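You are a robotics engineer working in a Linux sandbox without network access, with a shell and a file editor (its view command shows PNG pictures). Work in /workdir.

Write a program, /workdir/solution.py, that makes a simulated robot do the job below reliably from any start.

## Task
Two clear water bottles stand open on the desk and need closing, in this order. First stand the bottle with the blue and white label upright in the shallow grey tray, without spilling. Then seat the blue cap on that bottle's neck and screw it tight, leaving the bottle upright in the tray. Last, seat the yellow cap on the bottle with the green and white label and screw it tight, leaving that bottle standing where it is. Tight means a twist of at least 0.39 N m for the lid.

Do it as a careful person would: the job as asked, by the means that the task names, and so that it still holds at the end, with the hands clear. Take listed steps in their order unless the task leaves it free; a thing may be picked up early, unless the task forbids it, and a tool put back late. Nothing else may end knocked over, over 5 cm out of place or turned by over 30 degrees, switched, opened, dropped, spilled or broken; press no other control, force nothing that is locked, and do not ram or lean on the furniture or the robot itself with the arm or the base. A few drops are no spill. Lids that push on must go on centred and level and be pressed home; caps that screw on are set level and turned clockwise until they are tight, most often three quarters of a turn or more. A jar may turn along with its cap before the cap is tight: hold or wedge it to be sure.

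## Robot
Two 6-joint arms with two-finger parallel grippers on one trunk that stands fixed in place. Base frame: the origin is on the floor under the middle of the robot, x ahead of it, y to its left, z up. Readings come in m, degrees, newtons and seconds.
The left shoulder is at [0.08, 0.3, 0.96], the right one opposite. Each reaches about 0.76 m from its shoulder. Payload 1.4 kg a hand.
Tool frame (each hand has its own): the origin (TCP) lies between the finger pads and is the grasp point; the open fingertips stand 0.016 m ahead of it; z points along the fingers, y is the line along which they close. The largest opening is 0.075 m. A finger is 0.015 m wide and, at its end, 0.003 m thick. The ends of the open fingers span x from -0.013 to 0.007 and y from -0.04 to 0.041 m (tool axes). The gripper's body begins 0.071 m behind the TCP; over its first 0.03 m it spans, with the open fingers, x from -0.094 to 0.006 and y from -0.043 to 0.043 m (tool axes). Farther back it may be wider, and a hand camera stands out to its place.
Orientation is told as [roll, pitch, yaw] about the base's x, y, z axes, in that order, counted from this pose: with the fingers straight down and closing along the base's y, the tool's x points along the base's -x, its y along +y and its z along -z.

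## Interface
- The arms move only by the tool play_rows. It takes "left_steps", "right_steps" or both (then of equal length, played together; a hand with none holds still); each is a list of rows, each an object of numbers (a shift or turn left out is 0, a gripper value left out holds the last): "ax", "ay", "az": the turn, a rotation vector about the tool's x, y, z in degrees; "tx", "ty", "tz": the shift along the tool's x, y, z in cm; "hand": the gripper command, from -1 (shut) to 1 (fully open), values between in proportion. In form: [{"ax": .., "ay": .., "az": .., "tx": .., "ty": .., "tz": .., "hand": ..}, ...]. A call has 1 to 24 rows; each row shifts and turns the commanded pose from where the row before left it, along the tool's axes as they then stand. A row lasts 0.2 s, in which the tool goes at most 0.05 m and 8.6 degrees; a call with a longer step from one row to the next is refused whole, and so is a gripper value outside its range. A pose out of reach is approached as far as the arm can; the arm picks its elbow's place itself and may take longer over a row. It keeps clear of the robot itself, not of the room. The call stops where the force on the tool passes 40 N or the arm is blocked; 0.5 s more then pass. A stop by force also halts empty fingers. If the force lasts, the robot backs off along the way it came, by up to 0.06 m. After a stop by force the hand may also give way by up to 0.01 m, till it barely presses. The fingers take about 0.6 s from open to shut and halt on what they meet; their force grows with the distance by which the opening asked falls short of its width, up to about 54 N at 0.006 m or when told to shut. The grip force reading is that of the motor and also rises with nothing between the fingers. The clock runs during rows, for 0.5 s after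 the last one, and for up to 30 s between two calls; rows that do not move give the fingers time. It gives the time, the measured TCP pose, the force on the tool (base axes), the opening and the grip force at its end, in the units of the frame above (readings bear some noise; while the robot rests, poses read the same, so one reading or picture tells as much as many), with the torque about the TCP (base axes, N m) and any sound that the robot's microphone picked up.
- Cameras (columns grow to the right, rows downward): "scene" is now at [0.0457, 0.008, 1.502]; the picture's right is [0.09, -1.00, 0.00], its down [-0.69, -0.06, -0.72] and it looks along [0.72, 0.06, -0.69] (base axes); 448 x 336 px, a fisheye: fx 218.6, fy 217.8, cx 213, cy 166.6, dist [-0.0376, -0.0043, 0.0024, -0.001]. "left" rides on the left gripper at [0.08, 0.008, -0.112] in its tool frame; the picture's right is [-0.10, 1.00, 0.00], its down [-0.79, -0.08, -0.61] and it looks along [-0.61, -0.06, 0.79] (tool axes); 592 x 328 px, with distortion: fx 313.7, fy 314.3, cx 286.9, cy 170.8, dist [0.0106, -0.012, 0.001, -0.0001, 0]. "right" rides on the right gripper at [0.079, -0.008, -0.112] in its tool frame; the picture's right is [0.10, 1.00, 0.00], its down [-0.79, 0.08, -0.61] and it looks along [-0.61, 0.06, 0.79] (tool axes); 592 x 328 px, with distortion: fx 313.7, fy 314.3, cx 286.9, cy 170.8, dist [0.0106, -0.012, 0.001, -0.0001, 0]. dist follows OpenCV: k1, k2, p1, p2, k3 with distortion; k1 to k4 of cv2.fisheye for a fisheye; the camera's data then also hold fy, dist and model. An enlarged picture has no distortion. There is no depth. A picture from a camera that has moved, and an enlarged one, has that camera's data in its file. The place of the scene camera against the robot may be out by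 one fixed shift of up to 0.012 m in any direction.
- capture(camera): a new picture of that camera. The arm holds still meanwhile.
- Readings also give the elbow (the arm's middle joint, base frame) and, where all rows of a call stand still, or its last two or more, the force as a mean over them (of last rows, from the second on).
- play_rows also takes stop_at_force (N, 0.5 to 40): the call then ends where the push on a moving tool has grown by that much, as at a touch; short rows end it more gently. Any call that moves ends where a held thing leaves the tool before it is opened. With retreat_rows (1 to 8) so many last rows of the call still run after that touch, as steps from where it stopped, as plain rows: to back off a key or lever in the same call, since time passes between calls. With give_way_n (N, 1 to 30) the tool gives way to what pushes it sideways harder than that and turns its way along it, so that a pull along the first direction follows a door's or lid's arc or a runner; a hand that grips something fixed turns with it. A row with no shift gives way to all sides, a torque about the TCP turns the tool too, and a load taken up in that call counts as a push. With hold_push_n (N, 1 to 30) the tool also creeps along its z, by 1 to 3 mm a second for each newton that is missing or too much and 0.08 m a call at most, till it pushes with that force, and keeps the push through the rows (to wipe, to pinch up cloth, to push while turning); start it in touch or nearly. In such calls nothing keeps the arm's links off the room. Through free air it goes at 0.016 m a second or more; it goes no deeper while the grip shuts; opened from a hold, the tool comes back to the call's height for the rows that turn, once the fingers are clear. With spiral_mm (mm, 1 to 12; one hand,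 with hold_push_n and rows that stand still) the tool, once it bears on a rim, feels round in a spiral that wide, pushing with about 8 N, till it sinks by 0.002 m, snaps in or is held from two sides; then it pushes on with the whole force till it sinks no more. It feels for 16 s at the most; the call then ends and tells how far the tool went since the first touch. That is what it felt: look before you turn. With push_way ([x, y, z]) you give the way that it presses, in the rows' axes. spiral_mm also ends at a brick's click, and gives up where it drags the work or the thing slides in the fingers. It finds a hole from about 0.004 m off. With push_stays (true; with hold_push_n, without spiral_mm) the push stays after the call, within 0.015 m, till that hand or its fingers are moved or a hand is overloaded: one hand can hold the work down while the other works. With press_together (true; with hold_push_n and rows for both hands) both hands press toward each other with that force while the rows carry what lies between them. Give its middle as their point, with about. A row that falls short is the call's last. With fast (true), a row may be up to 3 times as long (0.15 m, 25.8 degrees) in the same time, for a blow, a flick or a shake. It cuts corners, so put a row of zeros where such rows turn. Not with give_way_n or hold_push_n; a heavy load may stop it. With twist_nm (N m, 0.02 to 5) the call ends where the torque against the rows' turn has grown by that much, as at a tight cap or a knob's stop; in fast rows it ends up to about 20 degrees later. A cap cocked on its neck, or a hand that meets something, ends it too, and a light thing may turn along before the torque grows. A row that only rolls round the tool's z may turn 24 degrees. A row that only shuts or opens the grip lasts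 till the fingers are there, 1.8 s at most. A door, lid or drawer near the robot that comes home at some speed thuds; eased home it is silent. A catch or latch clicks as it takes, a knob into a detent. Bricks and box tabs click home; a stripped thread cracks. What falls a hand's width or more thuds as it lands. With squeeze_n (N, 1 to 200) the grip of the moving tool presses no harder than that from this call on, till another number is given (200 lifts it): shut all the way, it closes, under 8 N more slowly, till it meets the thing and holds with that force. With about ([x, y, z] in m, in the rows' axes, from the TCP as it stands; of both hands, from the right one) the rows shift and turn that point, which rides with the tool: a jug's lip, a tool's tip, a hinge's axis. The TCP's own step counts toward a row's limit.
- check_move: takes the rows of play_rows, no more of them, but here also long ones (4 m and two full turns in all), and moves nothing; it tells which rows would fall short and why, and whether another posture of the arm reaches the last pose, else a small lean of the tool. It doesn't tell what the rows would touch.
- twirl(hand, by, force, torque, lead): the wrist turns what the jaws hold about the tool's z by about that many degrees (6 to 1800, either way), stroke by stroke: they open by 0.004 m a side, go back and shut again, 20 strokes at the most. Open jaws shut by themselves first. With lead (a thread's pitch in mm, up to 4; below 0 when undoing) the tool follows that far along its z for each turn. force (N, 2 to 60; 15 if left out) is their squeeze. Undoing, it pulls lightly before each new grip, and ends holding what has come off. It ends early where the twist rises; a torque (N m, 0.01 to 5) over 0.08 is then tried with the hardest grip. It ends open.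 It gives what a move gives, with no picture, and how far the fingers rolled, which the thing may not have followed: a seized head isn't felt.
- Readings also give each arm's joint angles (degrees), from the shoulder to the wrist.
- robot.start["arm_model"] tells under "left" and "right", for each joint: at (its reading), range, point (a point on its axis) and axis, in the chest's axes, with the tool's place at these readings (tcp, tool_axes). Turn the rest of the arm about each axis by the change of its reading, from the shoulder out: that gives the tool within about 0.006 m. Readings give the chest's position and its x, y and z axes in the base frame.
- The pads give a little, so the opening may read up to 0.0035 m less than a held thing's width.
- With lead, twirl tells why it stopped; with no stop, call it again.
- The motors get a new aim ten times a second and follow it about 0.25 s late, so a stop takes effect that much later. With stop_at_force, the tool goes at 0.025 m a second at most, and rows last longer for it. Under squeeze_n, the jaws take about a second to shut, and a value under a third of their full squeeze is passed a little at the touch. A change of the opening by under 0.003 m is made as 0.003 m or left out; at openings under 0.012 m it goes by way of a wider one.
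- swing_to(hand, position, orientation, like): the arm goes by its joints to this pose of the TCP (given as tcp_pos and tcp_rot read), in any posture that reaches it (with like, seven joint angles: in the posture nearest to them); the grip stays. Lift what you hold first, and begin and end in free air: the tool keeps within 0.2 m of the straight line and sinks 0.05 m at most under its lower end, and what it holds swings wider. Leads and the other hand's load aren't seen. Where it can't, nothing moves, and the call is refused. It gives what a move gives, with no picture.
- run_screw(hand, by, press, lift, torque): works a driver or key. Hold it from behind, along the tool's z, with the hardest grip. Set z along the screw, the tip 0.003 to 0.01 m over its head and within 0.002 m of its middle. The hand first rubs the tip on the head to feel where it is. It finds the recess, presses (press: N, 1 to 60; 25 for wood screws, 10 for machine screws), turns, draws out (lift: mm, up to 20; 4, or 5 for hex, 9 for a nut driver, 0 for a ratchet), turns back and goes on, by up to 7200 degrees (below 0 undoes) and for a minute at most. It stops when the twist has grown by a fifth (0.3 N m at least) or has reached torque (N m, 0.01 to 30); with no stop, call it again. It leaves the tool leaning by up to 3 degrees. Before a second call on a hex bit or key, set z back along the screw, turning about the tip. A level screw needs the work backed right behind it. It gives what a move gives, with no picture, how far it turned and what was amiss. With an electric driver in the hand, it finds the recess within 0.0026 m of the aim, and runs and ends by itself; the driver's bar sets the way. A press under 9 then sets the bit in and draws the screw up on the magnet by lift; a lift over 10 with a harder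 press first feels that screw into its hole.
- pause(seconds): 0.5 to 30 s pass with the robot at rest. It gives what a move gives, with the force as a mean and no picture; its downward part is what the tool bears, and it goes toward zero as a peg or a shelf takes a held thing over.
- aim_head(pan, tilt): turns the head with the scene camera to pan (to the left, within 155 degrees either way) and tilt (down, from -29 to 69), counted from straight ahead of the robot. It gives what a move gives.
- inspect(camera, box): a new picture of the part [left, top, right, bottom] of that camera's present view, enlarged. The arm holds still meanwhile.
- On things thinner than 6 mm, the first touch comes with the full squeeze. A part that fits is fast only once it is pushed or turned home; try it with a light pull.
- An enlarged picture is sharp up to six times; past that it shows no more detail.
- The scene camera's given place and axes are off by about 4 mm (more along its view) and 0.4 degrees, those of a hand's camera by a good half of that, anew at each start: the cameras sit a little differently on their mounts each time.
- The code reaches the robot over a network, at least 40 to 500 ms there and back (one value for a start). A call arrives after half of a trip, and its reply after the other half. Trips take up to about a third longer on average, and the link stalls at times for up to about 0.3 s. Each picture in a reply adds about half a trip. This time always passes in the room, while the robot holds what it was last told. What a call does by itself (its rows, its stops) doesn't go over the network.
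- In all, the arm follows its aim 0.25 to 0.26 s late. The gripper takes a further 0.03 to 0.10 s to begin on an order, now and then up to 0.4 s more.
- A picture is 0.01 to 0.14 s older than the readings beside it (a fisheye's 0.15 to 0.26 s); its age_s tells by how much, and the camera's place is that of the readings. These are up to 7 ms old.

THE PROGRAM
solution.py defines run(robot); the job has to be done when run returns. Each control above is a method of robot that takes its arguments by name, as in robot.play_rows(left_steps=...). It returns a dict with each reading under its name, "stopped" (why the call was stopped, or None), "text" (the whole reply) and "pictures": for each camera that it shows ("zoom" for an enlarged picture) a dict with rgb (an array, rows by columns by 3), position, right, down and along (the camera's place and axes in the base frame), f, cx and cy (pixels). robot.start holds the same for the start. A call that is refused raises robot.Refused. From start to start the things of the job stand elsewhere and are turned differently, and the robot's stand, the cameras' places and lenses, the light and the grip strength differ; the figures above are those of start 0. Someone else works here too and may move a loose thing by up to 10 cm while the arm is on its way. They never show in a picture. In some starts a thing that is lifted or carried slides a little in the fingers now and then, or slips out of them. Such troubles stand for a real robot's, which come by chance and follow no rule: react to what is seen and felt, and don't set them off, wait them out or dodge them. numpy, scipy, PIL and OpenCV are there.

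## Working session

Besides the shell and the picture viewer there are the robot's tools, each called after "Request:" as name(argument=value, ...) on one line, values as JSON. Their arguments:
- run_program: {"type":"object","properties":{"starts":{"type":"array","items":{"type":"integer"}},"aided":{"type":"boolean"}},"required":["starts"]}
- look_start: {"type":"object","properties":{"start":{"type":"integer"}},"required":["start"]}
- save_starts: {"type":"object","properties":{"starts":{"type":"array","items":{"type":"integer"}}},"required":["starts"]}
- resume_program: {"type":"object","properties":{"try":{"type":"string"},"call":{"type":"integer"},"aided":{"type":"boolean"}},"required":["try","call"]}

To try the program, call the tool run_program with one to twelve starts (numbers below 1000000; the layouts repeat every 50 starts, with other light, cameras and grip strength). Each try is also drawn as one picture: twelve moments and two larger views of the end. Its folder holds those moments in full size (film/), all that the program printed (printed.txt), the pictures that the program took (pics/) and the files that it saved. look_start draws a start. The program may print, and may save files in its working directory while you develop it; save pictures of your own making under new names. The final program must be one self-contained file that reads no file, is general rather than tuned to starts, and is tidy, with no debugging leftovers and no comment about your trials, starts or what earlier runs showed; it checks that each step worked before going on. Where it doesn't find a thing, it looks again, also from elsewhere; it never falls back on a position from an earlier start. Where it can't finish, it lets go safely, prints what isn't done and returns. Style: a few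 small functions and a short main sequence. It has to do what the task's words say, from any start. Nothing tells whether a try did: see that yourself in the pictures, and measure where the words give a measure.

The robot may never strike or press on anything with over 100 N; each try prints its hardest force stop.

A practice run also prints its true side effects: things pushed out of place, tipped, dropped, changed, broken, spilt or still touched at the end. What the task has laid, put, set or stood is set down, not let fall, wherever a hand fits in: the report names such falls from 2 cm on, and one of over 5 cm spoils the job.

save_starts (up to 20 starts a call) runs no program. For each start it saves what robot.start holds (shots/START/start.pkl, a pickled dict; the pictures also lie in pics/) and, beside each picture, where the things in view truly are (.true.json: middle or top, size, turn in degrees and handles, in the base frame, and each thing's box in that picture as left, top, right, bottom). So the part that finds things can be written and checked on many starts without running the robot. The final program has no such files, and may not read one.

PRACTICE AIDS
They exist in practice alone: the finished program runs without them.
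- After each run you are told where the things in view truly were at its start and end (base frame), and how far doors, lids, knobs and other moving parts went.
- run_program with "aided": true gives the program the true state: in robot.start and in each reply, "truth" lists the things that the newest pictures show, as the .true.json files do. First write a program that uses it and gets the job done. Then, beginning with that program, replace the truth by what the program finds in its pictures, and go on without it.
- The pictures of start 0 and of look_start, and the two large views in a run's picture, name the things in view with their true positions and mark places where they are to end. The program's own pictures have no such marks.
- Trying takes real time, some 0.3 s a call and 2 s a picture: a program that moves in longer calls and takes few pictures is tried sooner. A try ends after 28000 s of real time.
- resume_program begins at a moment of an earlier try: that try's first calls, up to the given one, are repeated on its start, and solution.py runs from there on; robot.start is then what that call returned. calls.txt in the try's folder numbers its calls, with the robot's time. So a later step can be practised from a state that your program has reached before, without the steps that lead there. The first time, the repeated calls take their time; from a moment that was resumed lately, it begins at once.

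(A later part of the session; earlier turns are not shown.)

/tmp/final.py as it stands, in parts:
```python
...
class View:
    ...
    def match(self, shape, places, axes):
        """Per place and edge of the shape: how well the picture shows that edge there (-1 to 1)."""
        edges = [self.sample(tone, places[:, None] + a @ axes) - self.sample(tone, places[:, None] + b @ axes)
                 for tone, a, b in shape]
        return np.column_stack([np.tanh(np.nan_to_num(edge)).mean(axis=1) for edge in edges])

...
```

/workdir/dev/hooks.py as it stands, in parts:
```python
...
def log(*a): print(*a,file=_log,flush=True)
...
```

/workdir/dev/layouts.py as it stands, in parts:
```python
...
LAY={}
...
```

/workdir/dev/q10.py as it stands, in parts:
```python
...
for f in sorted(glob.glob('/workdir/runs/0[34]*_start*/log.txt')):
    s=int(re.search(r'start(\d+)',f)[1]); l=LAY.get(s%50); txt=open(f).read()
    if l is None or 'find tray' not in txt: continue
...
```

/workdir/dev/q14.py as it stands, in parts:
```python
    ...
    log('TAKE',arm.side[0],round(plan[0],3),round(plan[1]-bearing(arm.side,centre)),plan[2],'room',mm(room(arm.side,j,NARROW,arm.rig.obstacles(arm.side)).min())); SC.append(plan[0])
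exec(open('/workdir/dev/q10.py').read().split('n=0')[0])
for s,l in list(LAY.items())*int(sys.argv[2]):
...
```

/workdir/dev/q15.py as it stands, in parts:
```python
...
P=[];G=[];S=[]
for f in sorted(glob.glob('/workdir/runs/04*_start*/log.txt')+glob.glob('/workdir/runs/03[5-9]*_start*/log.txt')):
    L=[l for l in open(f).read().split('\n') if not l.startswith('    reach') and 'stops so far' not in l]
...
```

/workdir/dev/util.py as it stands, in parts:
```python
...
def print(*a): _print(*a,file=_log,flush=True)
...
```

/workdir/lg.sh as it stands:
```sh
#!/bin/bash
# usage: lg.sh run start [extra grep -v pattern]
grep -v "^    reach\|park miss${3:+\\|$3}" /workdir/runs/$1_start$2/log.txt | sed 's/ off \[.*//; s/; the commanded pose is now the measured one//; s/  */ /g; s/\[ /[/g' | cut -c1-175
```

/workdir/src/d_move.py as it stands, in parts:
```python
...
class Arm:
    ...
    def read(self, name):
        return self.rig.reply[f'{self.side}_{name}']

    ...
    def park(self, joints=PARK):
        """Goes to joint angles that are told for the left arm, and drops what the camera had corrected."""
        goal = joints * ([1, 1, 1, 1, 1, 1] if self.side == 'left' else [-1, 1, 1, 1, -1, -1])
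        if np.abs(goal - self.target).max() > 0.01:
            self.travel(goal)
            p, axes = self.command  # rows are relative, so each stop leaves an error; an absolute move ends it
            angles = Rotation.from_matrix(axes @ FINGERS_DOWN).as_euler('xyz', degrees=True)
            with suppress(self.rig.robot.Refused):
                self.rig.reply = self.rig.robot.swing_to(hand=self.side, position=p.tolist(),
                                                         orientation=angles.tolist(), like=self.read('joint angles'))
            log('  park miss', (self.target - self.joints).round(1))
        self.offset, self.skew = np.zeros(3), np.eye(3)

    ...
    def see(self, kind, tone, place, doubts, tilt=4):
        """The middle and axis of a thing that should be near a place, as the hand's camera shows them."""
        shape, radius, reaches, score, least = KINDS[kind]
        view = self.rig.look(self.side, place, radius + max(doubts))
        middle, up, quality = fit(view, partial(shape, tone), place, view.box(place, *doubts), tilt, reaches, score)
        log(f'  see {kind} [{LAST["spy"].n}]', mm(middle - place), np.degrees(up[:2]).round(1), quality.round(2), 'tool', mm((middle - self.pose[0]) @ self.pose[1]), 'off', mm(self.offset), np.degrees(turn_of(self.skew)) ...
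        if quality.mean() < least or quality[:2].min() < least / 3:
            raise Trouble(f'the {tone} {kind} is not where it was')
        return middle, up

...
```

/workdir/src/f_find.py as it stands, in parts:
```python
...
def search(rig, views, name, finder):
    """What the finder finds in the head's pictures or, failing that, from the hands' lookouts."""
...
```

Request:
run_program(starts=[415,417,418,419,420,421,422,423,424,425,426,427], aided=false)

```text
start 415: the program ran to its end; ended at 457 s after 282 calls; force stops 0; side effects: none; picture: runs/049_start415/film.png
truly, at the start (base frame, m): water bottle middle [0.553, 0.033, 0.866], turned -1.0 degrees; grey battery tray top [0.48, -0.11, 0.763], turned 0.0 degrees; water bottle middle [0.481, 0.178, 0.866], turned 164.0 degrees; lid middle [0.58, 0.28, 0.766], turned -90.0 degrees; grey battery tray middle [0.48, -0.11, 0.766], turned 0.0 degrees; lid middle [0.58, -0.19, 0.766], turned -90.0 degrees; test button middle [0.726, 0.138, 0.78], slid to -0.0 (shut 0.0, open 0.002); soldering iron middle [0.761, -0.155, 0.799], turned -90.0 degrees; yellow battery tester middle [0.745, 0.155, 0.774], turned -94.0 degrees; top desk drawer middle [0.585, -0.519, 0.618], slid to 0.0 (shut 0.0, open 0.36); empty white reel middle [0.635, -0.595, 0.772], turned -70.0 degrees; soldering iron rest middle [0.76, -0.14, 0.783], turned -90.0 degrees; green practice board middle [0.695, -0.035, 0.774], turned -90.0 degrees; steel board holder middle [0.695, -0.035, 0.767], turned -90.0 degrees; transistor bag middle [0.707, 0.55, 0.765]; experiment board middle [0.8, 0.36, 0.78], turned -87.0 degrees
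truly, at the end (base frame, m): water bottle middle [0.488, -0.114, 0.87], turned -11.0 degrees; grey battery tray top [0.481, -0.111, 0.763], turned 0.0 degrees; water bottle middle [0.479, 0.18, 0.866], turned 166.0 degrees; lid middle [0.479, 0.18, 0.97], turned 37.0 degrees; lid middle [0.488, -0.114, 0.974], turned -15.0 degrees; grey battery tray middle [0.481, -0.111, 0.766], turned 0.0 degrees
truly, parts that move: test button slides from 0 (shut) to 2 (open) mm: -0 at the start, -0 to -0 on the way, -0 at the end; top desk drawer slides from 0 (shut) to 360 (open) mm: 0 at the start, 0 to 0 on the way, 0 at the end; yellow bell button slides from 0 (shut) to 2 (open) mm: -0 at the start, -0 to -0 on the way, -0 at the end; tester contact spring slides from 0 (shut) to 2 (open) mm: -0 at the start, -0 to -0 on the way, -0 at the end; yellow propeller turns from 0 (shut) to 360 (open) degrees: -0 at the start, -0 to -0 on the way, -0 at the end; servo dial turns from 0 (shut) to 180 (open) degrees: 0 at the start, 0 to 0 on the way, 0 at the end; second bay contact spring slides from 0 (shut) to 2 (open) mm: -0 at the start, -0 to -0 on the way, -0 at the end; first bay contact spring slides from 0 (shut) to 2 (open) mm: -0 at the start, -0 to -0 on the way, -0 at the end
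all done

start 417: the program ran to its end; ended at 550 s after 359 calls; force stops 0; side effects: none; picture: runs/049_start417/film.png
truly, at the start (base frame, m): water bottle middle [0.54, 0.011, 0.866], turned -35.0 degrees; grey battery tray top [0.43, -0.16, 0.763], turned 0.0 degrees; water bottle middle [0.512, 0.148, 0.866], turned -45.0 degrees; lid middle [0.53, -0.24, 0.766], turned -90.0 degrees; grey battery tray middle [0.43, -0.16, 0.766], turned 0.0 degrees; lid middle [0.53, 0.23, 0.766], turned -90.0 degrees; yellow bell button middle [0.702, 0.273, 0.779], slid to -0.0 (shut 0.0, open 0.002); soldering iron middle [0.711, -0.205, 0.799], turned -90.0 degrees; green practice board middle [0.645, -0.085, 0.774], turned -90.0 degrees; steel board holder middle [0.645, -0.085, 0.767], turned -90.0 degrees; transistor bag middle [0.657, 0.5, 0.765]; soldering iron rest middle [0.71, -0.19, 0.783], turned -90.0 degrees; test button middle [0.676, 0.088, 0.78], slid to -0.0 (shut 0.0, open 0.002); yellow battery tester middle [0.695, 0.105, 0.774], turned -94.0 degrees; experiment board middle [0.75, 0.31, 0.78], turned -87.0 degrees; top desk drawer middle [0.535, -0.569, 0.618], slid to 0.0 (shut 0.0, open 0.36)
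truly, at the end (base frame, m): water bottle middle [0.428, -0.167, 0.87], turned -40.0 degrees; water bottle middle [0.509, 0.16, 0.866], turned -38.0 degrees; lid middle [0.428, -0.167, 0.974], turned -63.0 degrees; lid middle [0.509, 0.16, 0.97], turned 95.0 degrees; grey battery tray middle [0.433, -0.161, 0.766], turned 0.0 degrees
truly, parts that move: yellow bell button slides from 0 (shut) to 2 (open) mm: -0 at the start, -0 to -0 on the way, -0 at the end; test button slides from 0 (shut) to 2 (open) mm: -0 at the start, -0 to -0 on the way, -0 at the end; top desk drawer slides from 0 (shut) to 360 (open) mm: 0 at the start, 0 to 0 on the way, 0 at the end; yellow propeller turns from 0 (shut) to 360 (open) degrees: -0 at the start, -0 to -0 on the way, -0 at the end; servo dial turns from 0 (shut) to 180 (open) degrees: 0 at the start, 0 to 0 on the way, 0 at the end; second bay contact spring slides from 0 (shut) to 2 (open) mm: -0 at the start, -0 to -0 on the way, -0 at the end; first bay contact spring slides from 0 (shut) to 2 (open) mm: -0 at the start, -0 to -0 on the way, -0 at the end; tester contact spring slides from 0 (shut) to 2 (open) mm: -0 at the start, -0 to -0 on the way, -0 at the end
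trouble: the blue bottle slid in the fingers
all done

start 418: the program ran to its end; ended at 500 s after 294 calls; force stops 0; side effects: none; picture: runs/049_start418/film.png
truly, at the start (base frame, m): water bottle middle [0.593, 0.069, 0.866], turned 55.0 degrees; grey battery tray top [0.43, -0.16, 0.763], turned 0.0 degrees; water bottle middle [0.409, 0.14, 0.866], turned 0.0 degrees; lid middle [0.53, -0.24, 0.766], turned -90.0 degrees; grey battery tray middle [0.43, -0.16, 0.766], turned 0.0 degrees; lid middle [0.53, 0.23, 0.766], turned -90.0 degrees; motor switch middle [0.693, 0.369, 0.782], slid to 0.0 (shut 0.0, open 0.012); yellow bell button middle [0.702, 0.273, 0.779], slid to -0.0 (shut 0.0, open 0.002); soldering iron middle [0.711, -0.205, 0.799], turned -90.0 degrees; transistor bag middle [0.657, 0.5, 0.765]; green practice board middle [0.645, -0.085, 0.774], turned -90.0 degrees; steel board holder middle [0.645, -0.085, 0.767], turned -90.0 degrees; soldering iron rest middle [0.71, -0.19, 0.783], turned -90.0 degrees; test button middle [0.676, 0.088, 0.78], slid to -0.0 (shut 0.0, open 0.002); experiment board middle [0.75, 0.31, 0.78], turned -87.0 degrees; yellow battery tester middle [0.695, 0.105, 0.774], turned -94.0 degrees
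truly, at the end (base frame, m): water bottle middle [0.427, -0.171, 0.87], turned 48.0 degrees; water bottle middle [0.407, 0.145, 0.866], turned 8.0 degrees; lid middle [0.427, -0.171, 0.974], turned -55.0 degrees; lid middle [0.407, 0.145, 0.97], turned 24.0 degrees; grey battery tray middle [0.43, -0.166, 0.766], turned 0.0 degrees
truly, parts that move: motor switch slides from 0 (shut) to 12 (open) mm: 0 at the start, 0 to 0 on the way, 0 at the end; yellow bell button slides from 0 (shut) to 2 (open) mm: -0 at the start, -0 to -0 on the way, -0 at the end; test button slides from 0 (shut) to 2 (open) mm: -0 at the start, -0 to -0 on the way, -0 at the end; top desk drawer slides from 0 (shut) to 360 (open) mm: 0 at the start, 0 to 0 on the way, 0 at the end; kitchen scale tare button slides from 0 (shut) to 2 (open) mm: -0 at the start, -0 to -0 on the way, -0 at the end; servo dial turns from 0 (shut) to 180 (open) degrees: 0 at the start, 0 to 0 on the way, 0 at the end; yellow propeller turns from 0 (shut) to 360 (open) degrees: -0 at the start, -0 to -0 on the way, -0 at the end; servo arm turns from 0 (shut) to 180 (open) degrees: 0 at the start, 0 to 0 on the way, 0 at the end
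all done

start 419: the program ran to its end; ended at 475 s after 308 calls; force stops 0; side effects: none; picture: runs/049_start419/film.png
truly, at the start (base frame, m): water bottle middle [0.551, -0.043, 0.866], turned 34.0 degrees; grey battery tray top [0.43, -0.16, 0.763], turned 0.0 degrees; water bottle middle [0.517, 0.146, 0.866], turned 69.0 degrees; lid middle [0.53, -0.24, 0.766], turned -90.0 degrees; grey battery tray middle [0.43, -0.16, 0.766], turned 0.0 degrees; lid middle [0.53, 0.23, 0.766], turned -90.0 degrees; soldering iron middle [0.711, -0.205, 0.799], turned -90.0 degrees; green practice board middle [0.645, -0.085, 0.774], turned -90.0 degrees; transistor bag middle [0.657, 0.5, 0.765]; steel board holder middle [0.645, -0.085, 0.767], turned -90.0 degrees; soldering iron rest middle [0.71, -0.19, 0.783], turned -90.0 degrees; experiment board middle [0.75, 0.31, 0.78], turned -87.0 degrees; yellow battery tester middle [0.695, 0.105, 0.774], turned -94.0 degrees; top desk drawer middle [0.535, -0.569, 0.618], slid to 0.0 (shut 0.0, open 0.36); empty white reel middle [0.585, -0.645, 0.772], turned -70.0 degrees; blue nine volt battery middle [0.797, 0.411, 0.801], turned -87.0 degrees
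truly, at the end (base frame, m): water bottle middle [0.433, -0.166, 0.87], turned 20.0 degrees; water bottle middle [0.513, 0.153, 0.866], turned 71.0 degrees; lid middle [0.433, -0.166, 0.974], turned -63.0 degrees; lid middle [0.513, 0.153, 0.97], turned 93.0 degrees; grey battery tray middle [0.433, -0.161, 0.766], turned 0.0 degrees
truly, parts that move: top desk drawer slides from 0 (shut) to 360 (open) mm: 0 at the start, 0 to 0 on the way, 0 at the end; second bay contact spring slides from 0 (shut) to 2 (open) mm: -0 at the start, -0 to -0 on the way, -0 at the end; first bay contact spring slides from 0 (shut) to 2 (open) mm: -0 at the start, -0 to -0 on the way, -0 at the end; test button slides from 0 (shut) to 2 (open) mm: -0 at the start, -0 to -0 on the way, -0 at the end; yellow propeller turns from 0 (shut) to 360 (open) degrees: -0 at the start, -0 to -0 on the way, -0 at the end; tester contact spring slides from 0 (shut) to 2 (open) mm: -0 at the start, -0 to -0 on the way, -0 at the end; laptop power button slides from 0 (shut) to 2 (open) mm: -0 at the start, -0 to -0 on the way, -0 at the end; board power switch slides from 0 (shut) to 12 (open) mm: 0 at the start, 0 to 0 on the way, 0 at the end
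all done

start 420: the program ran to its end; ended at 471 s after 314 calls; force stops 0; side effects: none; picture: runs/049_start420/film.png
truly, at the start (base frame, m): water bottle middle [0.606, -0.034, 0.866], turned 142.0 degrees; grey battery tray top [0.48, -0.21, 0.763], turned 0.0 degrees; water bottle middle [0.5, 0.018, 0.866], turned -45.0 degrees; grey battery tray middle [0.48, -0.21, 0.766], turned 0.0 degrees; lid middle [0.58, -0.29, 0.766], turned -90.0 degrees; lid middle [0.58, 0.18, 0.766], turned -90.0 degrees; green practice board middle [0.695, -0.135, 0.774], turned -90.0 degrees; steel board holder middle [0.695, -0.135, 0.767], turned -90.0 degrees; soldering iron middle [0.761, -0.255, 0.799], turned -90.0 degrees; yellow bell button middle [0.752, 0.223, 0.779], slid to -0.0 (shut 0.0, open 0.002); soldering iron rest middle [0.76, -0.24, 0.783], turned -90.0 degrees; experiment board middle [0.8, 0.26, 0.78], turned -87.0 degrees; yellow battery tester middle [0.745, 0.055, 0.774], turned -94.0 degrees
truly, at the end (base frame, m): water bottle middle [0.49, -0.216, 0.87], turned 119.0 degrees; grey battery tray top [0.481, -0.211, 0.763], turned 0.0 degrees; water bottle middle [0.502, 0.021, 0.866], turned -36.0 degrees; lid middle [0.49, -0.216, 0.974], turned -18.0 degrees; grey battery tray middle [0.481, -0.211, 0.766], turned 0.0 degrees; lid middle [0.502, 0.021, 0.97], turned 3.0 degrees
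truly, parts that move: yellow bell button slides from 0 (shut) to 2 (open) mm: -0 at the start, -0 to -0 on the way, -0 at the end; yellow propeller turns from 0 (shut) to 360 (open) degrees: -0 at the start, -0 to -0 on the way, -0 at the end; servo dial turns from 0 (shut) to 180 (open) degrees: 0 at the start, 0 to 0 on the way, 0 at the end; tester contact spring slides from 0 (shut) to 2 (open) mm: -0 at the start, -0 to -0 on the way, -0 at the end; second bay contact spring slides from 0 (shut) to 2 (open) mm: -0 at the start, -0 to -0 on the way, -0 at the end; top desk drawer slides from 0 (shut) to 360 (open) mm: 0 at the start, 0 to 0 on the way, 0 at the end; kitchen scale tare button slides from 0 (shut) to 2 (open) mm: -0 at the start, -0 to -0 on the way, -0 at the end; test button slides from 0 (shut) to 2 (open) mm: -0 at the start, -0 to -0 on the way, -0 at the end
all done

start 421: the program ran to its end; ended at 532 s after 334 calls; force stops 0; side effects: none; picture: runs/049_start421/film.png
truly, at the start (base frame, m): water bottle middle [0.58, 0.105, 0.866], turned 59.0 degrees; grey battery tray top [0.48, -0.16, 0.763], turned 0.0 degrees; water bottle middle [0.44, 0.163, 0.866], turned 63.0 degrees; grey battery tray middle [0.48, -0.16, 0.766], turned 0.0 degrees; lid middle [0.58, -0.24, 0.766], turned -90.0 degrees; lid middle [0.58, 0.23, 0.766], turned -90.0 degrees; soldering iron middle [0.761, -0.205, 0.799], turned -90.0 degrees; green practice board middle [0.695, -0.085, 0.774], turned -90.0 degrees; steel board holder middle [0.695, -0.085, 0.767], turned -90.0 degrees; soldering iron rest middle [0.76, -0.19, 0.783], turned -90.0 degrees; test button middle [0.726, 0.088, 0.78], slid to -0.0 (shut 0.0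, open 0.002); yellow battery tester middle [0.745, 0.105, 0.774], turned -94.0 degrees; experiment board middle [0.8, 0.31, 0.78], turned -87.0 degrees; top desk drawer middle [0.585, -0.569, 0.618], slid to 0.0 (shut 0.0, open 0.36); empty white reel middle [0.635, -0.645, 0.772], turned -70.0 degrees
truly, at the end (base frame, m): water bottle middle [0.486, -0.165, 0.87], turned 45.0 degrees; grey battery tray top [0.482, -0.162, 0.763], turned 0.0 degrees; water bottle middle [0.435, 0.168, 0.866], turned 68.0 degrees; lid middle [0.435, 0.168, 0.97], turned 46.0 degrees; lid middle [0.486, -0.165, 0.974], turned -10.0 degrees; grey battery tray middle [0.482, -0.162, 0.766], turned 0.0 degrees
truly, parts that move: test button slides from 0 (shut) to 2 (open) mm: -0 at the start, -0 to -0 on the way, -0 at the end; top desk drawer slides from 0 (shut) to 360 (open) mm: 0 at the start, 0 to 0 on the way, 0 at the end; tester contact spring slides from 0 (shut) to 2 (open) mm: -0 at the start, -0 to -0 on the way, -0 at the end; yellow bell button slides from 0 (shut) to 2 (open) mm: -0 at the start, -0 to -0 on the way, -0 at the end; yellow propeller turns from 0 (shut) to 360 (open) degrees: -0 at the start, -0 to -0 on the way, -0 at the end; servo dial turns from 0 (shut) to 180 (open) degrees: 0 at the start, 0 to 0 on the way, 0 at the end; second bay contact spring slides from 0 (shut) to 2 (open) mm: -0 at the start, -0 to -0 on the way, -0 at the end; first bay contact spring slides from 0 (shut) to 2 (open) mm: -0 at the start, -0 to -0 on the way, -0 at the end
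all done

start 422: the program ran to its end; ended at 442 s after 305 calls; force stops 0; side effects: none; picture: runs/049_start422/film.png
truly, at the start (base frame, m): water bottle middle [0.593, 0.037, 0.866], turned -162.0 degrees; grey battery tray top [0.48, -0.16, 0.763], turned 0.0 degrees; water bottle middle [0.457, 0.13, 0.866], turned 67.0 degrees; grey battery tray middle [0.48, -0.16, 0.766], turned 0.0 degrees; lid middle [0.58, -0.24, 0.766], turned -90.0 degrees; lid middle [0.58, 0.23, 0.766], turned -90.0 degrees; soldering iron middle [0.761, -0.205, 0.799], turned -90.0 degrees; green practice board middle [0.695, -0.085, 0.774], turned -90.0 degrees; steel board holder middle [0.695, -0.085, 0.767], turned -90.0 degrees; soldering iron rest middle [0.76, -0.19, 0.783], turned -90.0 degrees; test button middle [0.726, 0.088, 0.78], slid to -0.0 (shut 0.0, open 0.002); yellow battery tester middle [0.745, 0.105, 0.774], turned -94.0 degrees; experiment board middle [0.8, 0.31, 0.78], turned -87.0 degrees; top desk drawer middle [0.585, -0.569, 0.618], slid to 0.0 (shut 0.0, open 0.36); empty white reel middle [0.635, -0.645, 0.772], turned -70.0 degrees; kitchen scale tare button middle [0.724, -0.575, 0.779], slid to -0.0 (shut 0.0, open 0.002)
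truly, at the end (base frame, m): water bottle middle [0.48, -0.17, 0.87], turned 179.0 degrees; grey battery tray top [0.479, -0.165, 0.763], turned -1.0 degrees; water bottle middle [0.454, 0.136, 0.866], turned 65.0 degrees; lid middle [0.48, -0.17, 0.974], turned -25.0 degrees; lid middle [0.454, 0.136, 0.97], turned 20.0 degrees; grey battery tray middle [0.479, -0.165, 0.766], turned -1.0 degrees
truly, parts that move: test button slides from 0 (shut) to 2 (open) mm: -0 at the start, -0 to -0 on the way, -0 at the end; top desk drawer slides from 0 (shut) to 360 (open) mm: 0 at the start, 0 to 0 on the way, 0 at the end; kitchen scale tare button slides from 0 (shut) to 2 (open) mm: -0 at the start, -0 to -0 on the way, -0 at the end; yellow bell button slides from 0 (shut) to 2 (open) mm: -0 at the start, -0 to -0 on the way, -0 at the end; yellow propeller turns from 0 (shut) to 360 (open) degrees: -0 at the start, -0 to -0 on the way, -0 at the end; servo dial turns from 0 (shut) to 180 (open) degrees: 0 at the start, 0 to 0 on the way, 0 at the end; tester contact spring slides from 0 (shut) to 2 (open) mm: -0 at the start, -0 to -0 on the way, -0 at the end; second bay contact spring slides from 0 (shut) to 2 (open) mm: -0 at the start, -0 to -0 on the way, -0 at the end
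all done

start 423: the program ran to its end; ended at 468 s after 291 calls; force stops 0; side effects: none; picture: runs/049_start423/film.png
truly, at the start (base frame, m): water bottle middle [0.477, 0.015, 0.866], turned 166.0 degrees; grey battery tray top [0.38, -0.11, 0.763], turned 0.0 degrees; water bottle middle [0.449, 0.147, 0.866], turned 46.0 degrees; lid middle [0.48, 0.28, 0.766], turned -90.0 degrees; lid middle [0.48, -0.19, 0.766], turned -90.0 degrees; grey battery tray middle [0.38, -0.11, 0.766], turned 0.0 degrees; yellow bell button middle [0.652, 0.323, 0.779], slid to -0.0 (shut 0.0, open 0.002); servo dial middle [0.652, 0.37, 0.79], turned to 0.0 degrees (shut 0.0, open 180.0); soldering iron middle [0.661, -0.155, 0.799], turned -90.0 degrees; yellow battery tester middle [0.645, 0.155, 0.774], turned -94.0 degrees; soldering iron rest middle [0.66, -0.14, 0.783], turned -90.0 degrees; experiment board middle [0.7, 0.36, 0.78], turned -87.0 degrees; empty white reel middle [0.535, -0.595, 0.772], turned -70.0 degrees; green practice board middle [0.595, -0.035, 0.774], turned -90.0 degrees; transistor bag middle [0.607, 0.55, 0.765]; steel board holder middle [0.595, -0.035, 0.767], turned -90.0 degrees
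truly, at the end (base frame, m): water bottle middle [0.379, -0.115, 0.87], turned 153.0 degrees; water bottle middle [0.448, 0.159, 0.866], turned 61.0 degrees; lid middle [0.448, 0.159, 0.97], turned 6.0 degrees; lid middle [0.379, -0.115, 0.974], turned -61.0 degrees; grey battery tray middle [0.383, -0.113, 0.766], turned -1.0 degrees; servo dial middle [0.652, 0.37, 0.79], turned to 0.0 degrees (shut 0.0, open 180.0); empty white reel middle [0.535, -0.595, 0.772], turned -70.0 degrees; yellow bell button middle [0.652, 0.323, 0.779], slid to -0.0 (shut 0.0, open 0.002); kitchen scale tare button middle [0.624, -0.525, 0.779], slid to -0.0 (shut 0.0, open 0.002)
truly, parts that move: yellow bell button slides from 0 (shut) to 2 (open) mm: -0 at the start, -0 to -0 on the way, -0 at the end; servo dial turns from 0 (shut) to 180 (open) degrees: 0 at the start, 0 to 0 on the way, 0 at the end; top desk drawer slides from 0 (shut) to 360 (open) mm: 0 at the start, 0 to 0 on the way, 0 at the end; kitchen scale tare button slides from 0 (shut) to 2 (open) mm: -0 at the start, -0 to -0 on the way, -0 at the end; motor switch slides from 0 (shut) to 12 (open) mm: 0 at the start, 0 to 0 on the way, 0 at the end; board power switch slides from 0 (shut) to 12 (open) mm: 0 at the start, 0 to 0 on the way, 0 at the end; tester contact spring slides from 0 (shut) to 2 (open) mm: -0 at the start, -0 to -0 on the way, -0 at the end; first bay contact spring slides from 0 (shut) to 2 (open) mm: -0 at the start, -0 to -0 on the way, -0 at the end
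all done

start 424: the program ran to its end; ended at 589 s after 372 calls; force stops 0; side effects: none; picture: runs/049_start424/film.png
truly, at the start (base frame, m): water bottle middle [0.565, 0.019, 0.866], turned -64.0 degrees; grey battery tray top [0.43, -0.16, 0.763], turned 0.0 degrees; water bottle middle [0.401, 0.19, 0.866], turned 3.0 degrees; lid middle [0.53, -0.24, 0.766], turned -90.0 degrees; grey battery tray middle [0.43, -0.16, 0.766], turned 0.0 degrees; lid middle [0.53, 0.23, 0.766], turned -90.0 degrees; motor switch middle [0.693, 0.369, 0.782], slid to 0.0 (shut 0.0, open 0.012); yellow bell button middle [0.702, 0.273, 0.779], slid to -0.0 (shut 0.0, open 0.002); soldering iron middle [0.711, -0.205, 0.799], turned -90.0 degrees; green practice board middle [0.645, -0.085, 0.774], turned -90.0 degrees; steel board holder middle [0.645, -0.085, 0.767], turned -90.0 degrees; soldering iron rest middle [0.71, -0.19, 0.783], turned -90.0 degrees; transistor bag middle [0.657, 0.5, 0.765]; test button middle [0.676, 0.088, 0.78], slid to -0.0 (shut 0.0, open 0.002); experiment board middle [0.75, 0.31, 0.78], turned -87.0 degrees; yellow battery tester middle [0.695, 0.105, 0.774], turned -94.0 degrees
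truly, at the end (base frame, m): water bottle middle [0.431, -0.169, 0.87], turned -75.0 degrees; water bottle middle [0.399, 0.196, 0.866], turned 11.0 degrees; lid middle [0.399, 0.196, 0.97], turned 176.0 degrees; lid middle [0.431, -0.169, 0.974], turned -62.0 degrees; grey battery tray middle [0.433, -0.163, 0.766], turned 0.0 degrees
truly, parts that move: motor switch slides from 0 (shut) to 12 (open) mm: 0 at the start, 0 to 0 on the way, 0 at the end; yellow bell button slides from 0 (shut) to 2 (open) mm: -0 at the start, -0 to -0 on the way, -0 at the end; test button slides from 0 (shut) to 2 (open) mm: -0 at the start, -0 to -0 on the way, -0 at the end; top desk drawer slides from 0 (shut) to 360 (open) mm: 0 at the start, 0 to 0 on the way, 0 at the end; kitchen scale tare button slides from 0 (shut) to 2 (open) mm: -0 at the start, -0 to -0 on the way, -0 at the end; yellow propeller turns from 0 (shut) to 360 (open) degrees: -0 at the start, -0 to -0 on the way, -0 at the end; servo dial turns from 0 (shut) to 180 (open) degrees: 0 at the start, 0 to 0 on the way, 0 at the end; first bay contact spring slides from 0 (shut) to 2 (open) mm: -0 at the start, -0 to -0 on the way, -0 at the end
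all done

start 425: the program ran to its end; ended at 509 s after 311 calls; force stops 0; side effects: none; picture: runs/049_start425/film.png
truly, at the start (base frame, m): water bottle middle [0.532, -0.059, 0.866], turned 57.0 degrees; grey battery tray top [0.43, -0.16, 0.763], turned 0.0 degrees; water bottle middle [0.498, 0.084, 0.866], turned -78.0 degrees; lid middle [0.53, -0.24, 0.766], turned -90.0 degrees; grey battery tray middle [0.43, -0.16, 0.766], turned 0.0 degrees; lid middle [0.53, 0.23, 0.766], turned -90.0 degrees; soldering iron middle [0.711, -0.205, 0.799], turned -90.0 degrees; transistor bag middle [0.657, 0.5, 0.765]; soldering iron rest middle [0.71, -0.19, 0.783], turned -90.0 degrees; experiment board middle [0.75, 0.31, 0.78], turned -87.0 degrees; yellow battery tester middle [0.695, 0.105, 0.774], turned -94.0 degrees; top desk drawer middle [0.535, -0.569, 0.618], slid to 0.0 (shut 0.0, open 0.36); empty white reel middle [0.585, -0.645, 0.772], turned -70.0 degrees; blue nine volt battery middle [0.797, 0.411, 0.801], turned -87.0 degrees; kitchen scale middle [0.76, -0.52, 0.769], turned -90.0 degrees; soldering iron lead middle [0.823, -0.334, 0.766]
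truly, at the end (base frame, m): water bottle middle [0.436, -0.168, 0.87], turned 48.0 degrees; water bottle middle [0.497, 0.092, 0.866], turned -74.0 degrees; lid middle [0.436, -0.168, 0.974], turned -64.0 degrees; lid middle [0.497, 0.092, 0.97], turned 5.0 degrees; grey battery tray middle [0.434, -0.163, 0.766], turned 0.0 degrees
truly, parts that move: top desk drawer slides from 0 (shut) to 360 (open) mm: 0 at the start, 0 to 0 on the way, 0 at the end; first bay contact spring slides from 0 (shut) to 2 (open) mm: -0 at the start, -0 to -0 on the way, -0 at the end; test button slides from 0 (shut) to 2 (open) mm: -0 at the start, -0 to -0 on the way, -0 at the end; yellow propeller turns from 0 (shut) to 360 (open) degrees: -0 at the start, -0 to -0 on the way, -0 at the end; tester contact spring slides from 0 (shut) to 2 (open) mm: -0 at the start, -0 to -0 on the way, -0 at the end; servo arm turns from 0 (shut) to 180 (open) degrees: 0 at the start, 0 to 0 on the way, 0 at the end; second bay contact spring slides from 0 (shut) to 2 (open) mm: -0 at the start, -0 to -0 on the way, -0 at the end; enter key slides from 0 (shut) to 2 (open) mm: -0 at the start, -0 to -0 on the way, -0 at the end
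all done

start 426: the program ran to its end; ended at 600 s after 304 calls; force stops 0; side effects: none; picture: runs/049_start426/film.png
truly, at the start (base frame, m): water bottle middle [0.539, 0.113, 0.866], turned -82.0 degrees; grey battery tray top [0.43, -0.11, 0.763], turned 0.0 degrees; water bottle middle [0.387, 0.245, 0.866], turned 111.0 degrees; lid middle [0.53, 0.28, 0.766], turned -90.0 degrees; lid middle [0.53, -0.19, 0.766], turned -90.0 degrees; grey battery tray middle [0.43, -0.11, 0.766], turned 0.0 degrees; yellow bell button middle [0.702, 0.323, 0.779], slid to -0.0 (shut 0.0, open 0.002); servo dial middle [0.702, 0.37, 0.79], turned to 0.0 degrees (shut 0.0, open 180.0); test button middle [0.676, 0.138, 0.78], slid to -0.0 (shut 0.0, open 0.002); yellow battery tester middle [0.695, 0.155, 0.774], turned -94.0 degrees; experiment board middle [0.75, 0.36, 0.78], turned -87.0 degrees; yellow propeller middle [0.8, 0.27, 0.806], turned to -0.0 degrees (shut 0.0, open 360.0); transistor bag middle [0.657, 0.55, 0.765]; soldering iron middle [0.711, -0.155, 0.799], turned -90.0 degrees; empty white reel middle [0.585, -0.595, 0.772], turned -70.0 degrees; soldering iron rest middle [0.71, -0.14, 0.783], turned -90.0 degrees
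truly, at the end (base frame, m): water bottle middle [0.428, -0.122, 0.87], turned -94.0 degrees; water bottle middle [0.38, 0.25, 0.866], turned 105.0 degrees; lid middle [0.38, 0.25, 0.97], turned 54.0 degrees; lid middle [0.428, -0.122, 0.974], turned -55.0 degrees; grey battery tray middle [0.432, -0.118, 0.766], turned 0.0 degrees
truly, parts that move: yellow bell button slides from 0 (shut) to 2 (open) mm: -0 at the start, -0 to -0 on the way, -0 at the end; servo dial turns from 0 (shut) to 180 (open) degrees: 0 at the start, 0 to 0 on the way, 0 at the end; test button slides from 0 (shut) to 2 (open) mm: -0 at the start, -0 to -0 on the way, -0 at the end; yellow propeller turns from 0 (shut) to 360 (open) degrees: -0 at the start, -0 to -0 on the way, -0 at the end; top desk drawer slides from 0 (shut) to 360 (open) mm: 0 at the start, 0 to 0 on the way, 0 at the end; tester contact spring slides from 0 (shut) to 2 (open) mm: -0 at the start, -0 to -0 on the way, -0 at the end; second bay contact spring slides from 0 (shut) to 2 (open) mm: -0 at the start, -0 to -0 on the way, -0 at the end; first bay contact spring slides from 0 (shut) to 2 (open) mm: -0 at the start, -0 to -0 on the way, -0 at the end
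all done

start 427: the program ran to its end; ended at 425 s after 291 calls; force stops 0; side effects: none; picture: runs/049_start427/film.png
truly, at the start (base frame, m): water bottle middle [0.512, -0.049, 0.866], turned 112.0 degrees; grey battery tray top [0.43, -0.16, 0.763], turned 0.0 degrees; water bottle middle [0.482, 0.082, 0.866], turned -28.0 degrees; lid middle [0.53, -0.24, 0.766], turned -90.0 degrees; grey battery tray middle [0.43, -0.16, 0.766], turned 0.0 degrees; lid middle [0.53, 0.23, 0.766], turned -90.0 degrees; yellow bell button middle [0.702, 0.273, 0.779], slid to -0.0 (shut 0.0, open 0.002); soldering iron middle [0.711, -0.205, 0.799], turned -90.0 degrees; green practice board middle [0.645, -0.085, 0.774], turned -90.0 degrees; steel board holder middle [0.645, -0.085, 0.767], turned -90.0 degrees; soldering iron rest middle [0.71, -0.19, 0.783], turned -90.0 degrees; test button middle [0.676, 0.088, 0.78], slid to -0.0 (shut 0.0, open 0.002); experiment board middle [0.75, 0.31, 0.78], turned -87.0 degrees; yellow battery tester middle [0.695, 0.105, 0.774], turned -94.0 degrees; top desk drawer middle [0.535, -0.569, 0.618], slid to 0.0 (shut 0.0, open 0.36); kitchen scale tare button middle [0.674, -0.575, 0.779], slid to -0.0 (shut 0.0, open 0.002)
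truly, at the end (base frame, m): water bottle middle [0.426, -0.169, 0.87], turned 107.0 degrees; water bottle middle [0.485, 0.09, 0.866], turned -30.0 degrees; lid middle [0.426, -0.169, 0.974], turned -60.0 degrees; lid middle [0.485, 0.09, 0.97], turned 2.0 degrees; grey battery tray middle [0.433, -0.166, 0.766], turned 1.0 degrees
truly, parts that move: yellow bell button slides from 0 (shut) to 2 (open) mm: -0 at the start, -0 to -0 on the way, -0 at the end; test button slides from 0 (shut) to 2 (open) mm: -0 at the start, -0 to -0 on the way, -0 at the end; top desk drawer slides from 0 (shut) to 360 (open) mm: 0 at the start, 0 to 0 on the way, 0 at the end; kitchen scale tare button slides from 0 (shut) to 2 (open) mm: -0 at the start, -0 to -0 on the way, -0 at the end; first bay contact spring slides from 0 (shut) to 2 (open) mm: -0 at the start, -0 to -0 on the way, -0 at the end; tester contact spring slides from 0 (shut) to 2 (open) mm: -0 at the start, -0 to -0 on the way, -0 at the end; yellow propeller turns from 0 (shut) to 360 (open) degrees: -0 at the start, -0 to -0 on the way, -0 at the end; second bay contact spring slides from 0 (shut) to 2 (open) mm: -0 at the start, -0 to -0 on the way, -0 at the end
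all done
```

```bash
cd /workdir; python3 dev/near.py '049' | sed 's/ | width 0.0[56][0-9 m]*//; s/ | placed \[[^]]*\]//g' | cut -c1-240
```

```text
049_start415 | lp....TT(10.8) lp....TT(10.2) 
049_start417 | lp....TT(10.8) lllp....TT(11.1)  | T:the blue bottle slid in the fingers| placed [-4.6 -4.7]
049_start418 | lp....TT(10.6) lp....TT(10.2) | placed [-3.6 -4.6]
049_start419 | lp....TT(11.3) llp....TT(9.9) | placed [-0.5 -4.1]
049_start420 | llp....TT(11.2) lp....TT(10.6) | placed [ 6.2 -4.7]
049_start421 | lp....TT(11.3) llp....TT(10.5) 
049_start422 | lp....TT(11.0) lp....TT(10.4) | placed [-0.4 -4.2]
049_start423 | lp....TT(10.7) lp....TT(10.5) 
049_start424 | lp....TT(10.8) lp....TT(10.1)  | cap [36.8 -9.   5.5] 0.55 | GIVE left 0.0 10.1 go reach | GIVE left 0.0 10.9 go reach | GIVE left 0.0 10.4 go reach | GIVE left 0.0 16.5 go take_cap| placed [-2.  -4.6]
049_start425 | lp....TT(11.0) llp....TT(10.7) | placed [ 0.3 -4.4]
049_start426 | lp....TT(11.0) llp....TT(10.6) | placed [-4.2 -4.1]
049_start427 | lp....TT(10.8) lp....TT(10.4) 
```

```bash
cd /workdir; ./lg.sh 049 424 "stops so far" | grep -B6 -A22 "36.8 -9" | cut -c1-150; grep -h "find cap yellow" runs/049_start424/log.txt
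```

```text
 route left 9 [151.9 111.1 114.5]
 see bottle [207] [-18.4 6.3 3.6] [-0.5 3. ] [0.01 0.35 0.25 0.46 0.39] tool [-38. 29.3 216.4]
 find cap yellow [490. 238. 766.2] [0.74 0.8 0.56]
 route left 9 [114.5 111.1 151.9]
pick plan left 0.0315 85 -30
 route left 30 [163.6 74.5 74.5]
 see cap [217] [36.8 -9. 5.5] [7.4 -8.8] [0.48 0.71 0.47] tool [0.1 -40.1 67.4]
 GIVE left 0.0 10.1 elbow 37.0 go reach
 see cap [223] [0.4 -0.5 -7.4] [3.4 4. ] [0.54 0.8 0.63] tool [-1. 4.2 41. ]
 GIVE left 0.0 10.9 elbow 43.0 go reach
 see cap [229] [1. 2.4 -1.2] [4. 3.6] [0.57 0.81 0.67] tool [-1.9 6.7 38.9]
 GIVE left 0.0 10.4 elbow 38.0 go reach
 touch [0.5 -0.4 -3.4] [-0.5 0.4 -7.6]
 see cap at hand [236] [-1.9 -1.1 -0.5] [-0.4 4. ] [0.54 0.81 0.72] tool [2.6 3.6 9.9]
 GIVE left 0.0 16.5 elbow 34.0 go take_cap
 route left 61 [58.7 58.7 89.7]
 put [-9.5 -6. -1.4]
 route left 37 [77.8 58.5 185.6]
pick plan left 0.04 0 35
 route left 32 [163.5 48. 48. ]
 see cap [257] [22.6 -8.5 -3.3] [6.1 -2.3] [0.62 0.56 0.24] tool [-16.5 10.9 88.3]
 see cap [260] [6.2 -7.3 -4.3] [-1.4 1.9] [0.7 0.68 0.48] tool [-4.3 -1.6 45.8]
 see cap [262] [-0.4 -0.3 -0.2] [-0.4 1.1] [0.69 0.64 0.5 ] tool [0.7 -0.2 37.6]
 touch [-0.5 1.1 -2.4] [0.5 -1.1 -8.6]
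 see cap at hand [272] [-0.7 -0.4 -0.7] [-0.3 -0.2] [0.68 0.4 0.34] tool [-0.4 -1.3 11.7]
 route left 26 [54.1 46.1 46.1]
 route right 47 [173.4 59.8 59.8]
 see label [280] [3.1 -1.4 -11.5] [3.1 0.1] [0.61 0.67 0.61 0.67 0.76 0.25] tool [-3.5 -5.7 102.4]
 see label [282] [0.2 0.2 -1.5] [0.9 1.3] [0.65 0.74 0.65 0.74 0.86 0.24] tool [12. -0.9 58.7]
  find cap yellow [533.  226.5 766.2] [0.14 0.51 0.25]
  find cap yellow [673.1  75.1 766.2] [0.33 0.04 0.22]
  find cap yellow [701.1  60.8 766.2] [0.09 0.13 0.1 ]
  find cap yellow [663.3 127.1 766.2] [-0.    0.43  0.08]
  find cap yellow [533.  226.5 766.2] [0.14 0.5  0.24]
  find cap yellow [673.5  74.9 766.2] [0.35 0.04 0.22]
  find cap yellow [663.2 127.3 766.2] [-0.    0.44  0.08]
  find cap yellow [705.6  71.5 766.2] [0.08 0.06 0.23]
  find cap yellow [532.9 226.3 766.2] [0.16 0.5  0.22]
  find cap yellow [673.5  75.4 766.2] [0.35 0.03 0.22]
  find cap yellow [663.9 127.4 766.2] [0.   0.43 0.1 ]
  find cap yellow [705.6  72.2 766.2] [0.06 0.06 0.25]
  find cap yellow [532.9 226.3 766.2] [0.16 0.51 0.23]
  find cap yellow [673.3  75.4 766.2] [0.33 0.03 0.23]
  find cap yellow [663.5 127.6 766.2] [0.   0.44 0.08]
  find cap yellow [730.4  69.7 766.2] [0.1  0.1  0.21]
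  find cap yellow [532.9 226.2 766.2] [0.16 0.49 0.21]
  find cap yellow [673.1  75.3 766.2] [0.33 0.04 0.22]
  find cap yellow [663.2 126.5 766.2] [0.01 0.42 0.09]
  find cap yellow [729.3  69.7 766.2] [0.07 0.12 0.2 ]
  find cap yellow [533.  226.5 766.2] [0.15 0.51 0.25]
  find cap yellow [673.2  75.1 766.2] [0.34 0.04 0.23]
  find cap yellow [663.3 126.8 766.2] [-0.    0.43  0.08]
  find cap yellow [723.8  70.4 766.2] [0.09 0.27 0.18]
  find cap yellow [490.  238.  766.2] [0.74 0.8  0.56]
```

```bash
cd /workdir; sed -i 's#quality\[:2\].min() < least / 3:#quality[1] < least / 3:  \# the second edge is the upper one#' src/d_move.py; grep -n "least / 3" src/d_move.py; cat > /tmp/t.py <<'E'
exec(open('/workdir/dev/q10.py').read().split('n=0')[0])
num=lambda x:np.array([float(v) for v in x.split()])
for f in sorted(glob.glob('/workdir/runs/04*_start*/log.txt')):
    s=int(re.search(r'start(\d+)',f)[1]); l=LAY.get(s%50); L=open(f).read().split('\n'); L=[x for x in L if 'stops so' not in x and 'park miss' not in x]
    if l is None: continue
    for i,x in enumerate(L):
        if x.strip().startswith('see bottle') and 'find' in L[i+1]:
            for y in L[i+1:i+5]:
                m=re.match(r'\s*find cap (\w+) \[([^\]]*)\] \[([^\]]*)\]',y)
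                if m and num(m[3]).min()>.15 and num(m[3]).mean()>.38:
                    print(f[14:-8],m[1],(num(m[2])[:2]-1000*np.array(l[m[1][0]+'cap'])).round(),re.sub(' +',' ',x[17:85])); break
E
python3 /tmp/t.py
```

```text
165:        if quality.mean() < least or quality[1] < least / 3:  # the second edge is the upper one
041_start124 yellow [-3.  9.] ] [-12.1 -4.6 -10.8] [4.1 0.8] [0.27 0.46 0.29 0.52 0.33] tool [-41
043_start112 yellow [16. -5.] ] [-1.1 1.1 -5.3] [-1.6 -2.1] [0.17 0.27 0.21 0.53 0.25] tool [-69.
043_start229 yellow [ 3. 17.]  [-25.9 -4.2 -25.2] [-6.5 -1. ] [-0. 0.12 0.17 0.14 0.22] too
043_start250 blue [-3. 18.] ] [ 18. -13.7 22.5] [-6. 1.2] [0.11 0.26 0.32 0.57 0.35] tool [-
043_start250 blue [ 2. 23.] ] [ 16.4 -14.5 24.3] [-6.5 1.1] [0.11 0.25 0.31 0.58 0.34] tool [-
043_start250 blue [ 8. 18.] ] [ 17.5 -14.6 23. ] [-6. 1.] [0.11 0.27 0.31 0.59 0.35] tool [-21
045_start31 yellow [13. -3.] ] [-2.9 -7.4 6. ] [-1.9 1.3] [0.24 0.31 0.18 0.56 0.41] tool [-106
045_start37 yellow [ 1. -0.] ] [-0.3 12. 8.3] [-3.2 1. ] [0.23 0.2 0.18 0.58 0.33] tool [-76.
046_start331 yellow [ 2. -7.] ] [13.6 -5.3 -0.6] [-0.7 0.5] [0.25 0.26 0.21 0.5 0.32] tool [-107
048_start412 yellow [ 2. -6.] ] [ 7.1 4.7 -0.4] [-2.4 -1.5] [0.25 0.33 0.27 0.55 0.34] tool [-68.
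049_start421 yellow [-1. 18.] ] [ 1. -14.1 10.3] [-3. 0.9] [0.25 0.31 0.3 0.57 0.29] tool [-
049_start424 yellow [-40.   8.] ] [-18.4 6.3 3.6] [-0.5 3. ] [0.01 0.35 0.25 0.46 0.39] tool [-
```

```bash
cd /workdir; ls; ls src; wc -l src/* solution.py; cat mk.sh; cat dev/strip.py
```

```text
dev
lay.py
lg.sh
m.png
m1.png
mk.sh
pics
runs
shots
sm.sh
solution.py
src
src_old1
src_old2
src_old3
src_old4
src_old5
src_old6
src_old7
src_old8
src_old9
start0
a_geom.py
b_arm.py
c_see.py
d_move.py
e_rig.py
f_find.py
g_bottle.py
h_cap.py
i_close.py
j_main.py
    69 src/a_geom.py
   137 src/b_arm.py
   186 src/c_see.py
   190 src/d_move.py
    61 src/e_rig.py
    95 src/f_find.py
   180 src/g_bottle.py
    99 src/h_cap.py
   173 src/i_close.py
    50 src/j_main.py
  1292 solution.py
  2532 total
#!/bin/bash
cd /workdir; cat src/[a-z]_*.py dev/hooks.py "$@" > solution.py; python3 -c "import ast;ast.parse(open('solution.py').read())"
import glob,re,ast,sys
out=[]
for line in ''.join(open(f).read() for f in sorted(glob.glob('/workdir/src/[a-z]_*.py'))).split('\n'):
    if re.match(r'\s*(log|peek2?|give)\(',line): continue
    line=re.sub(r'; (log|peek2?)\(.*$','',line).replace('; before = arm.pose[1]','')
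    out.append(line)
text='\n'.join(out)
ast.parse(text)
assert not re.search(r'(?<![.\w])(log|peek2?|mm|give)\(|LAST',text)
open(sys.argv[1],'w').write(text)
for i,l in enumerate(out,1):
    if len(l)>120: print('long',i,len(l),l[:80])
print(len(out),'lines')
```

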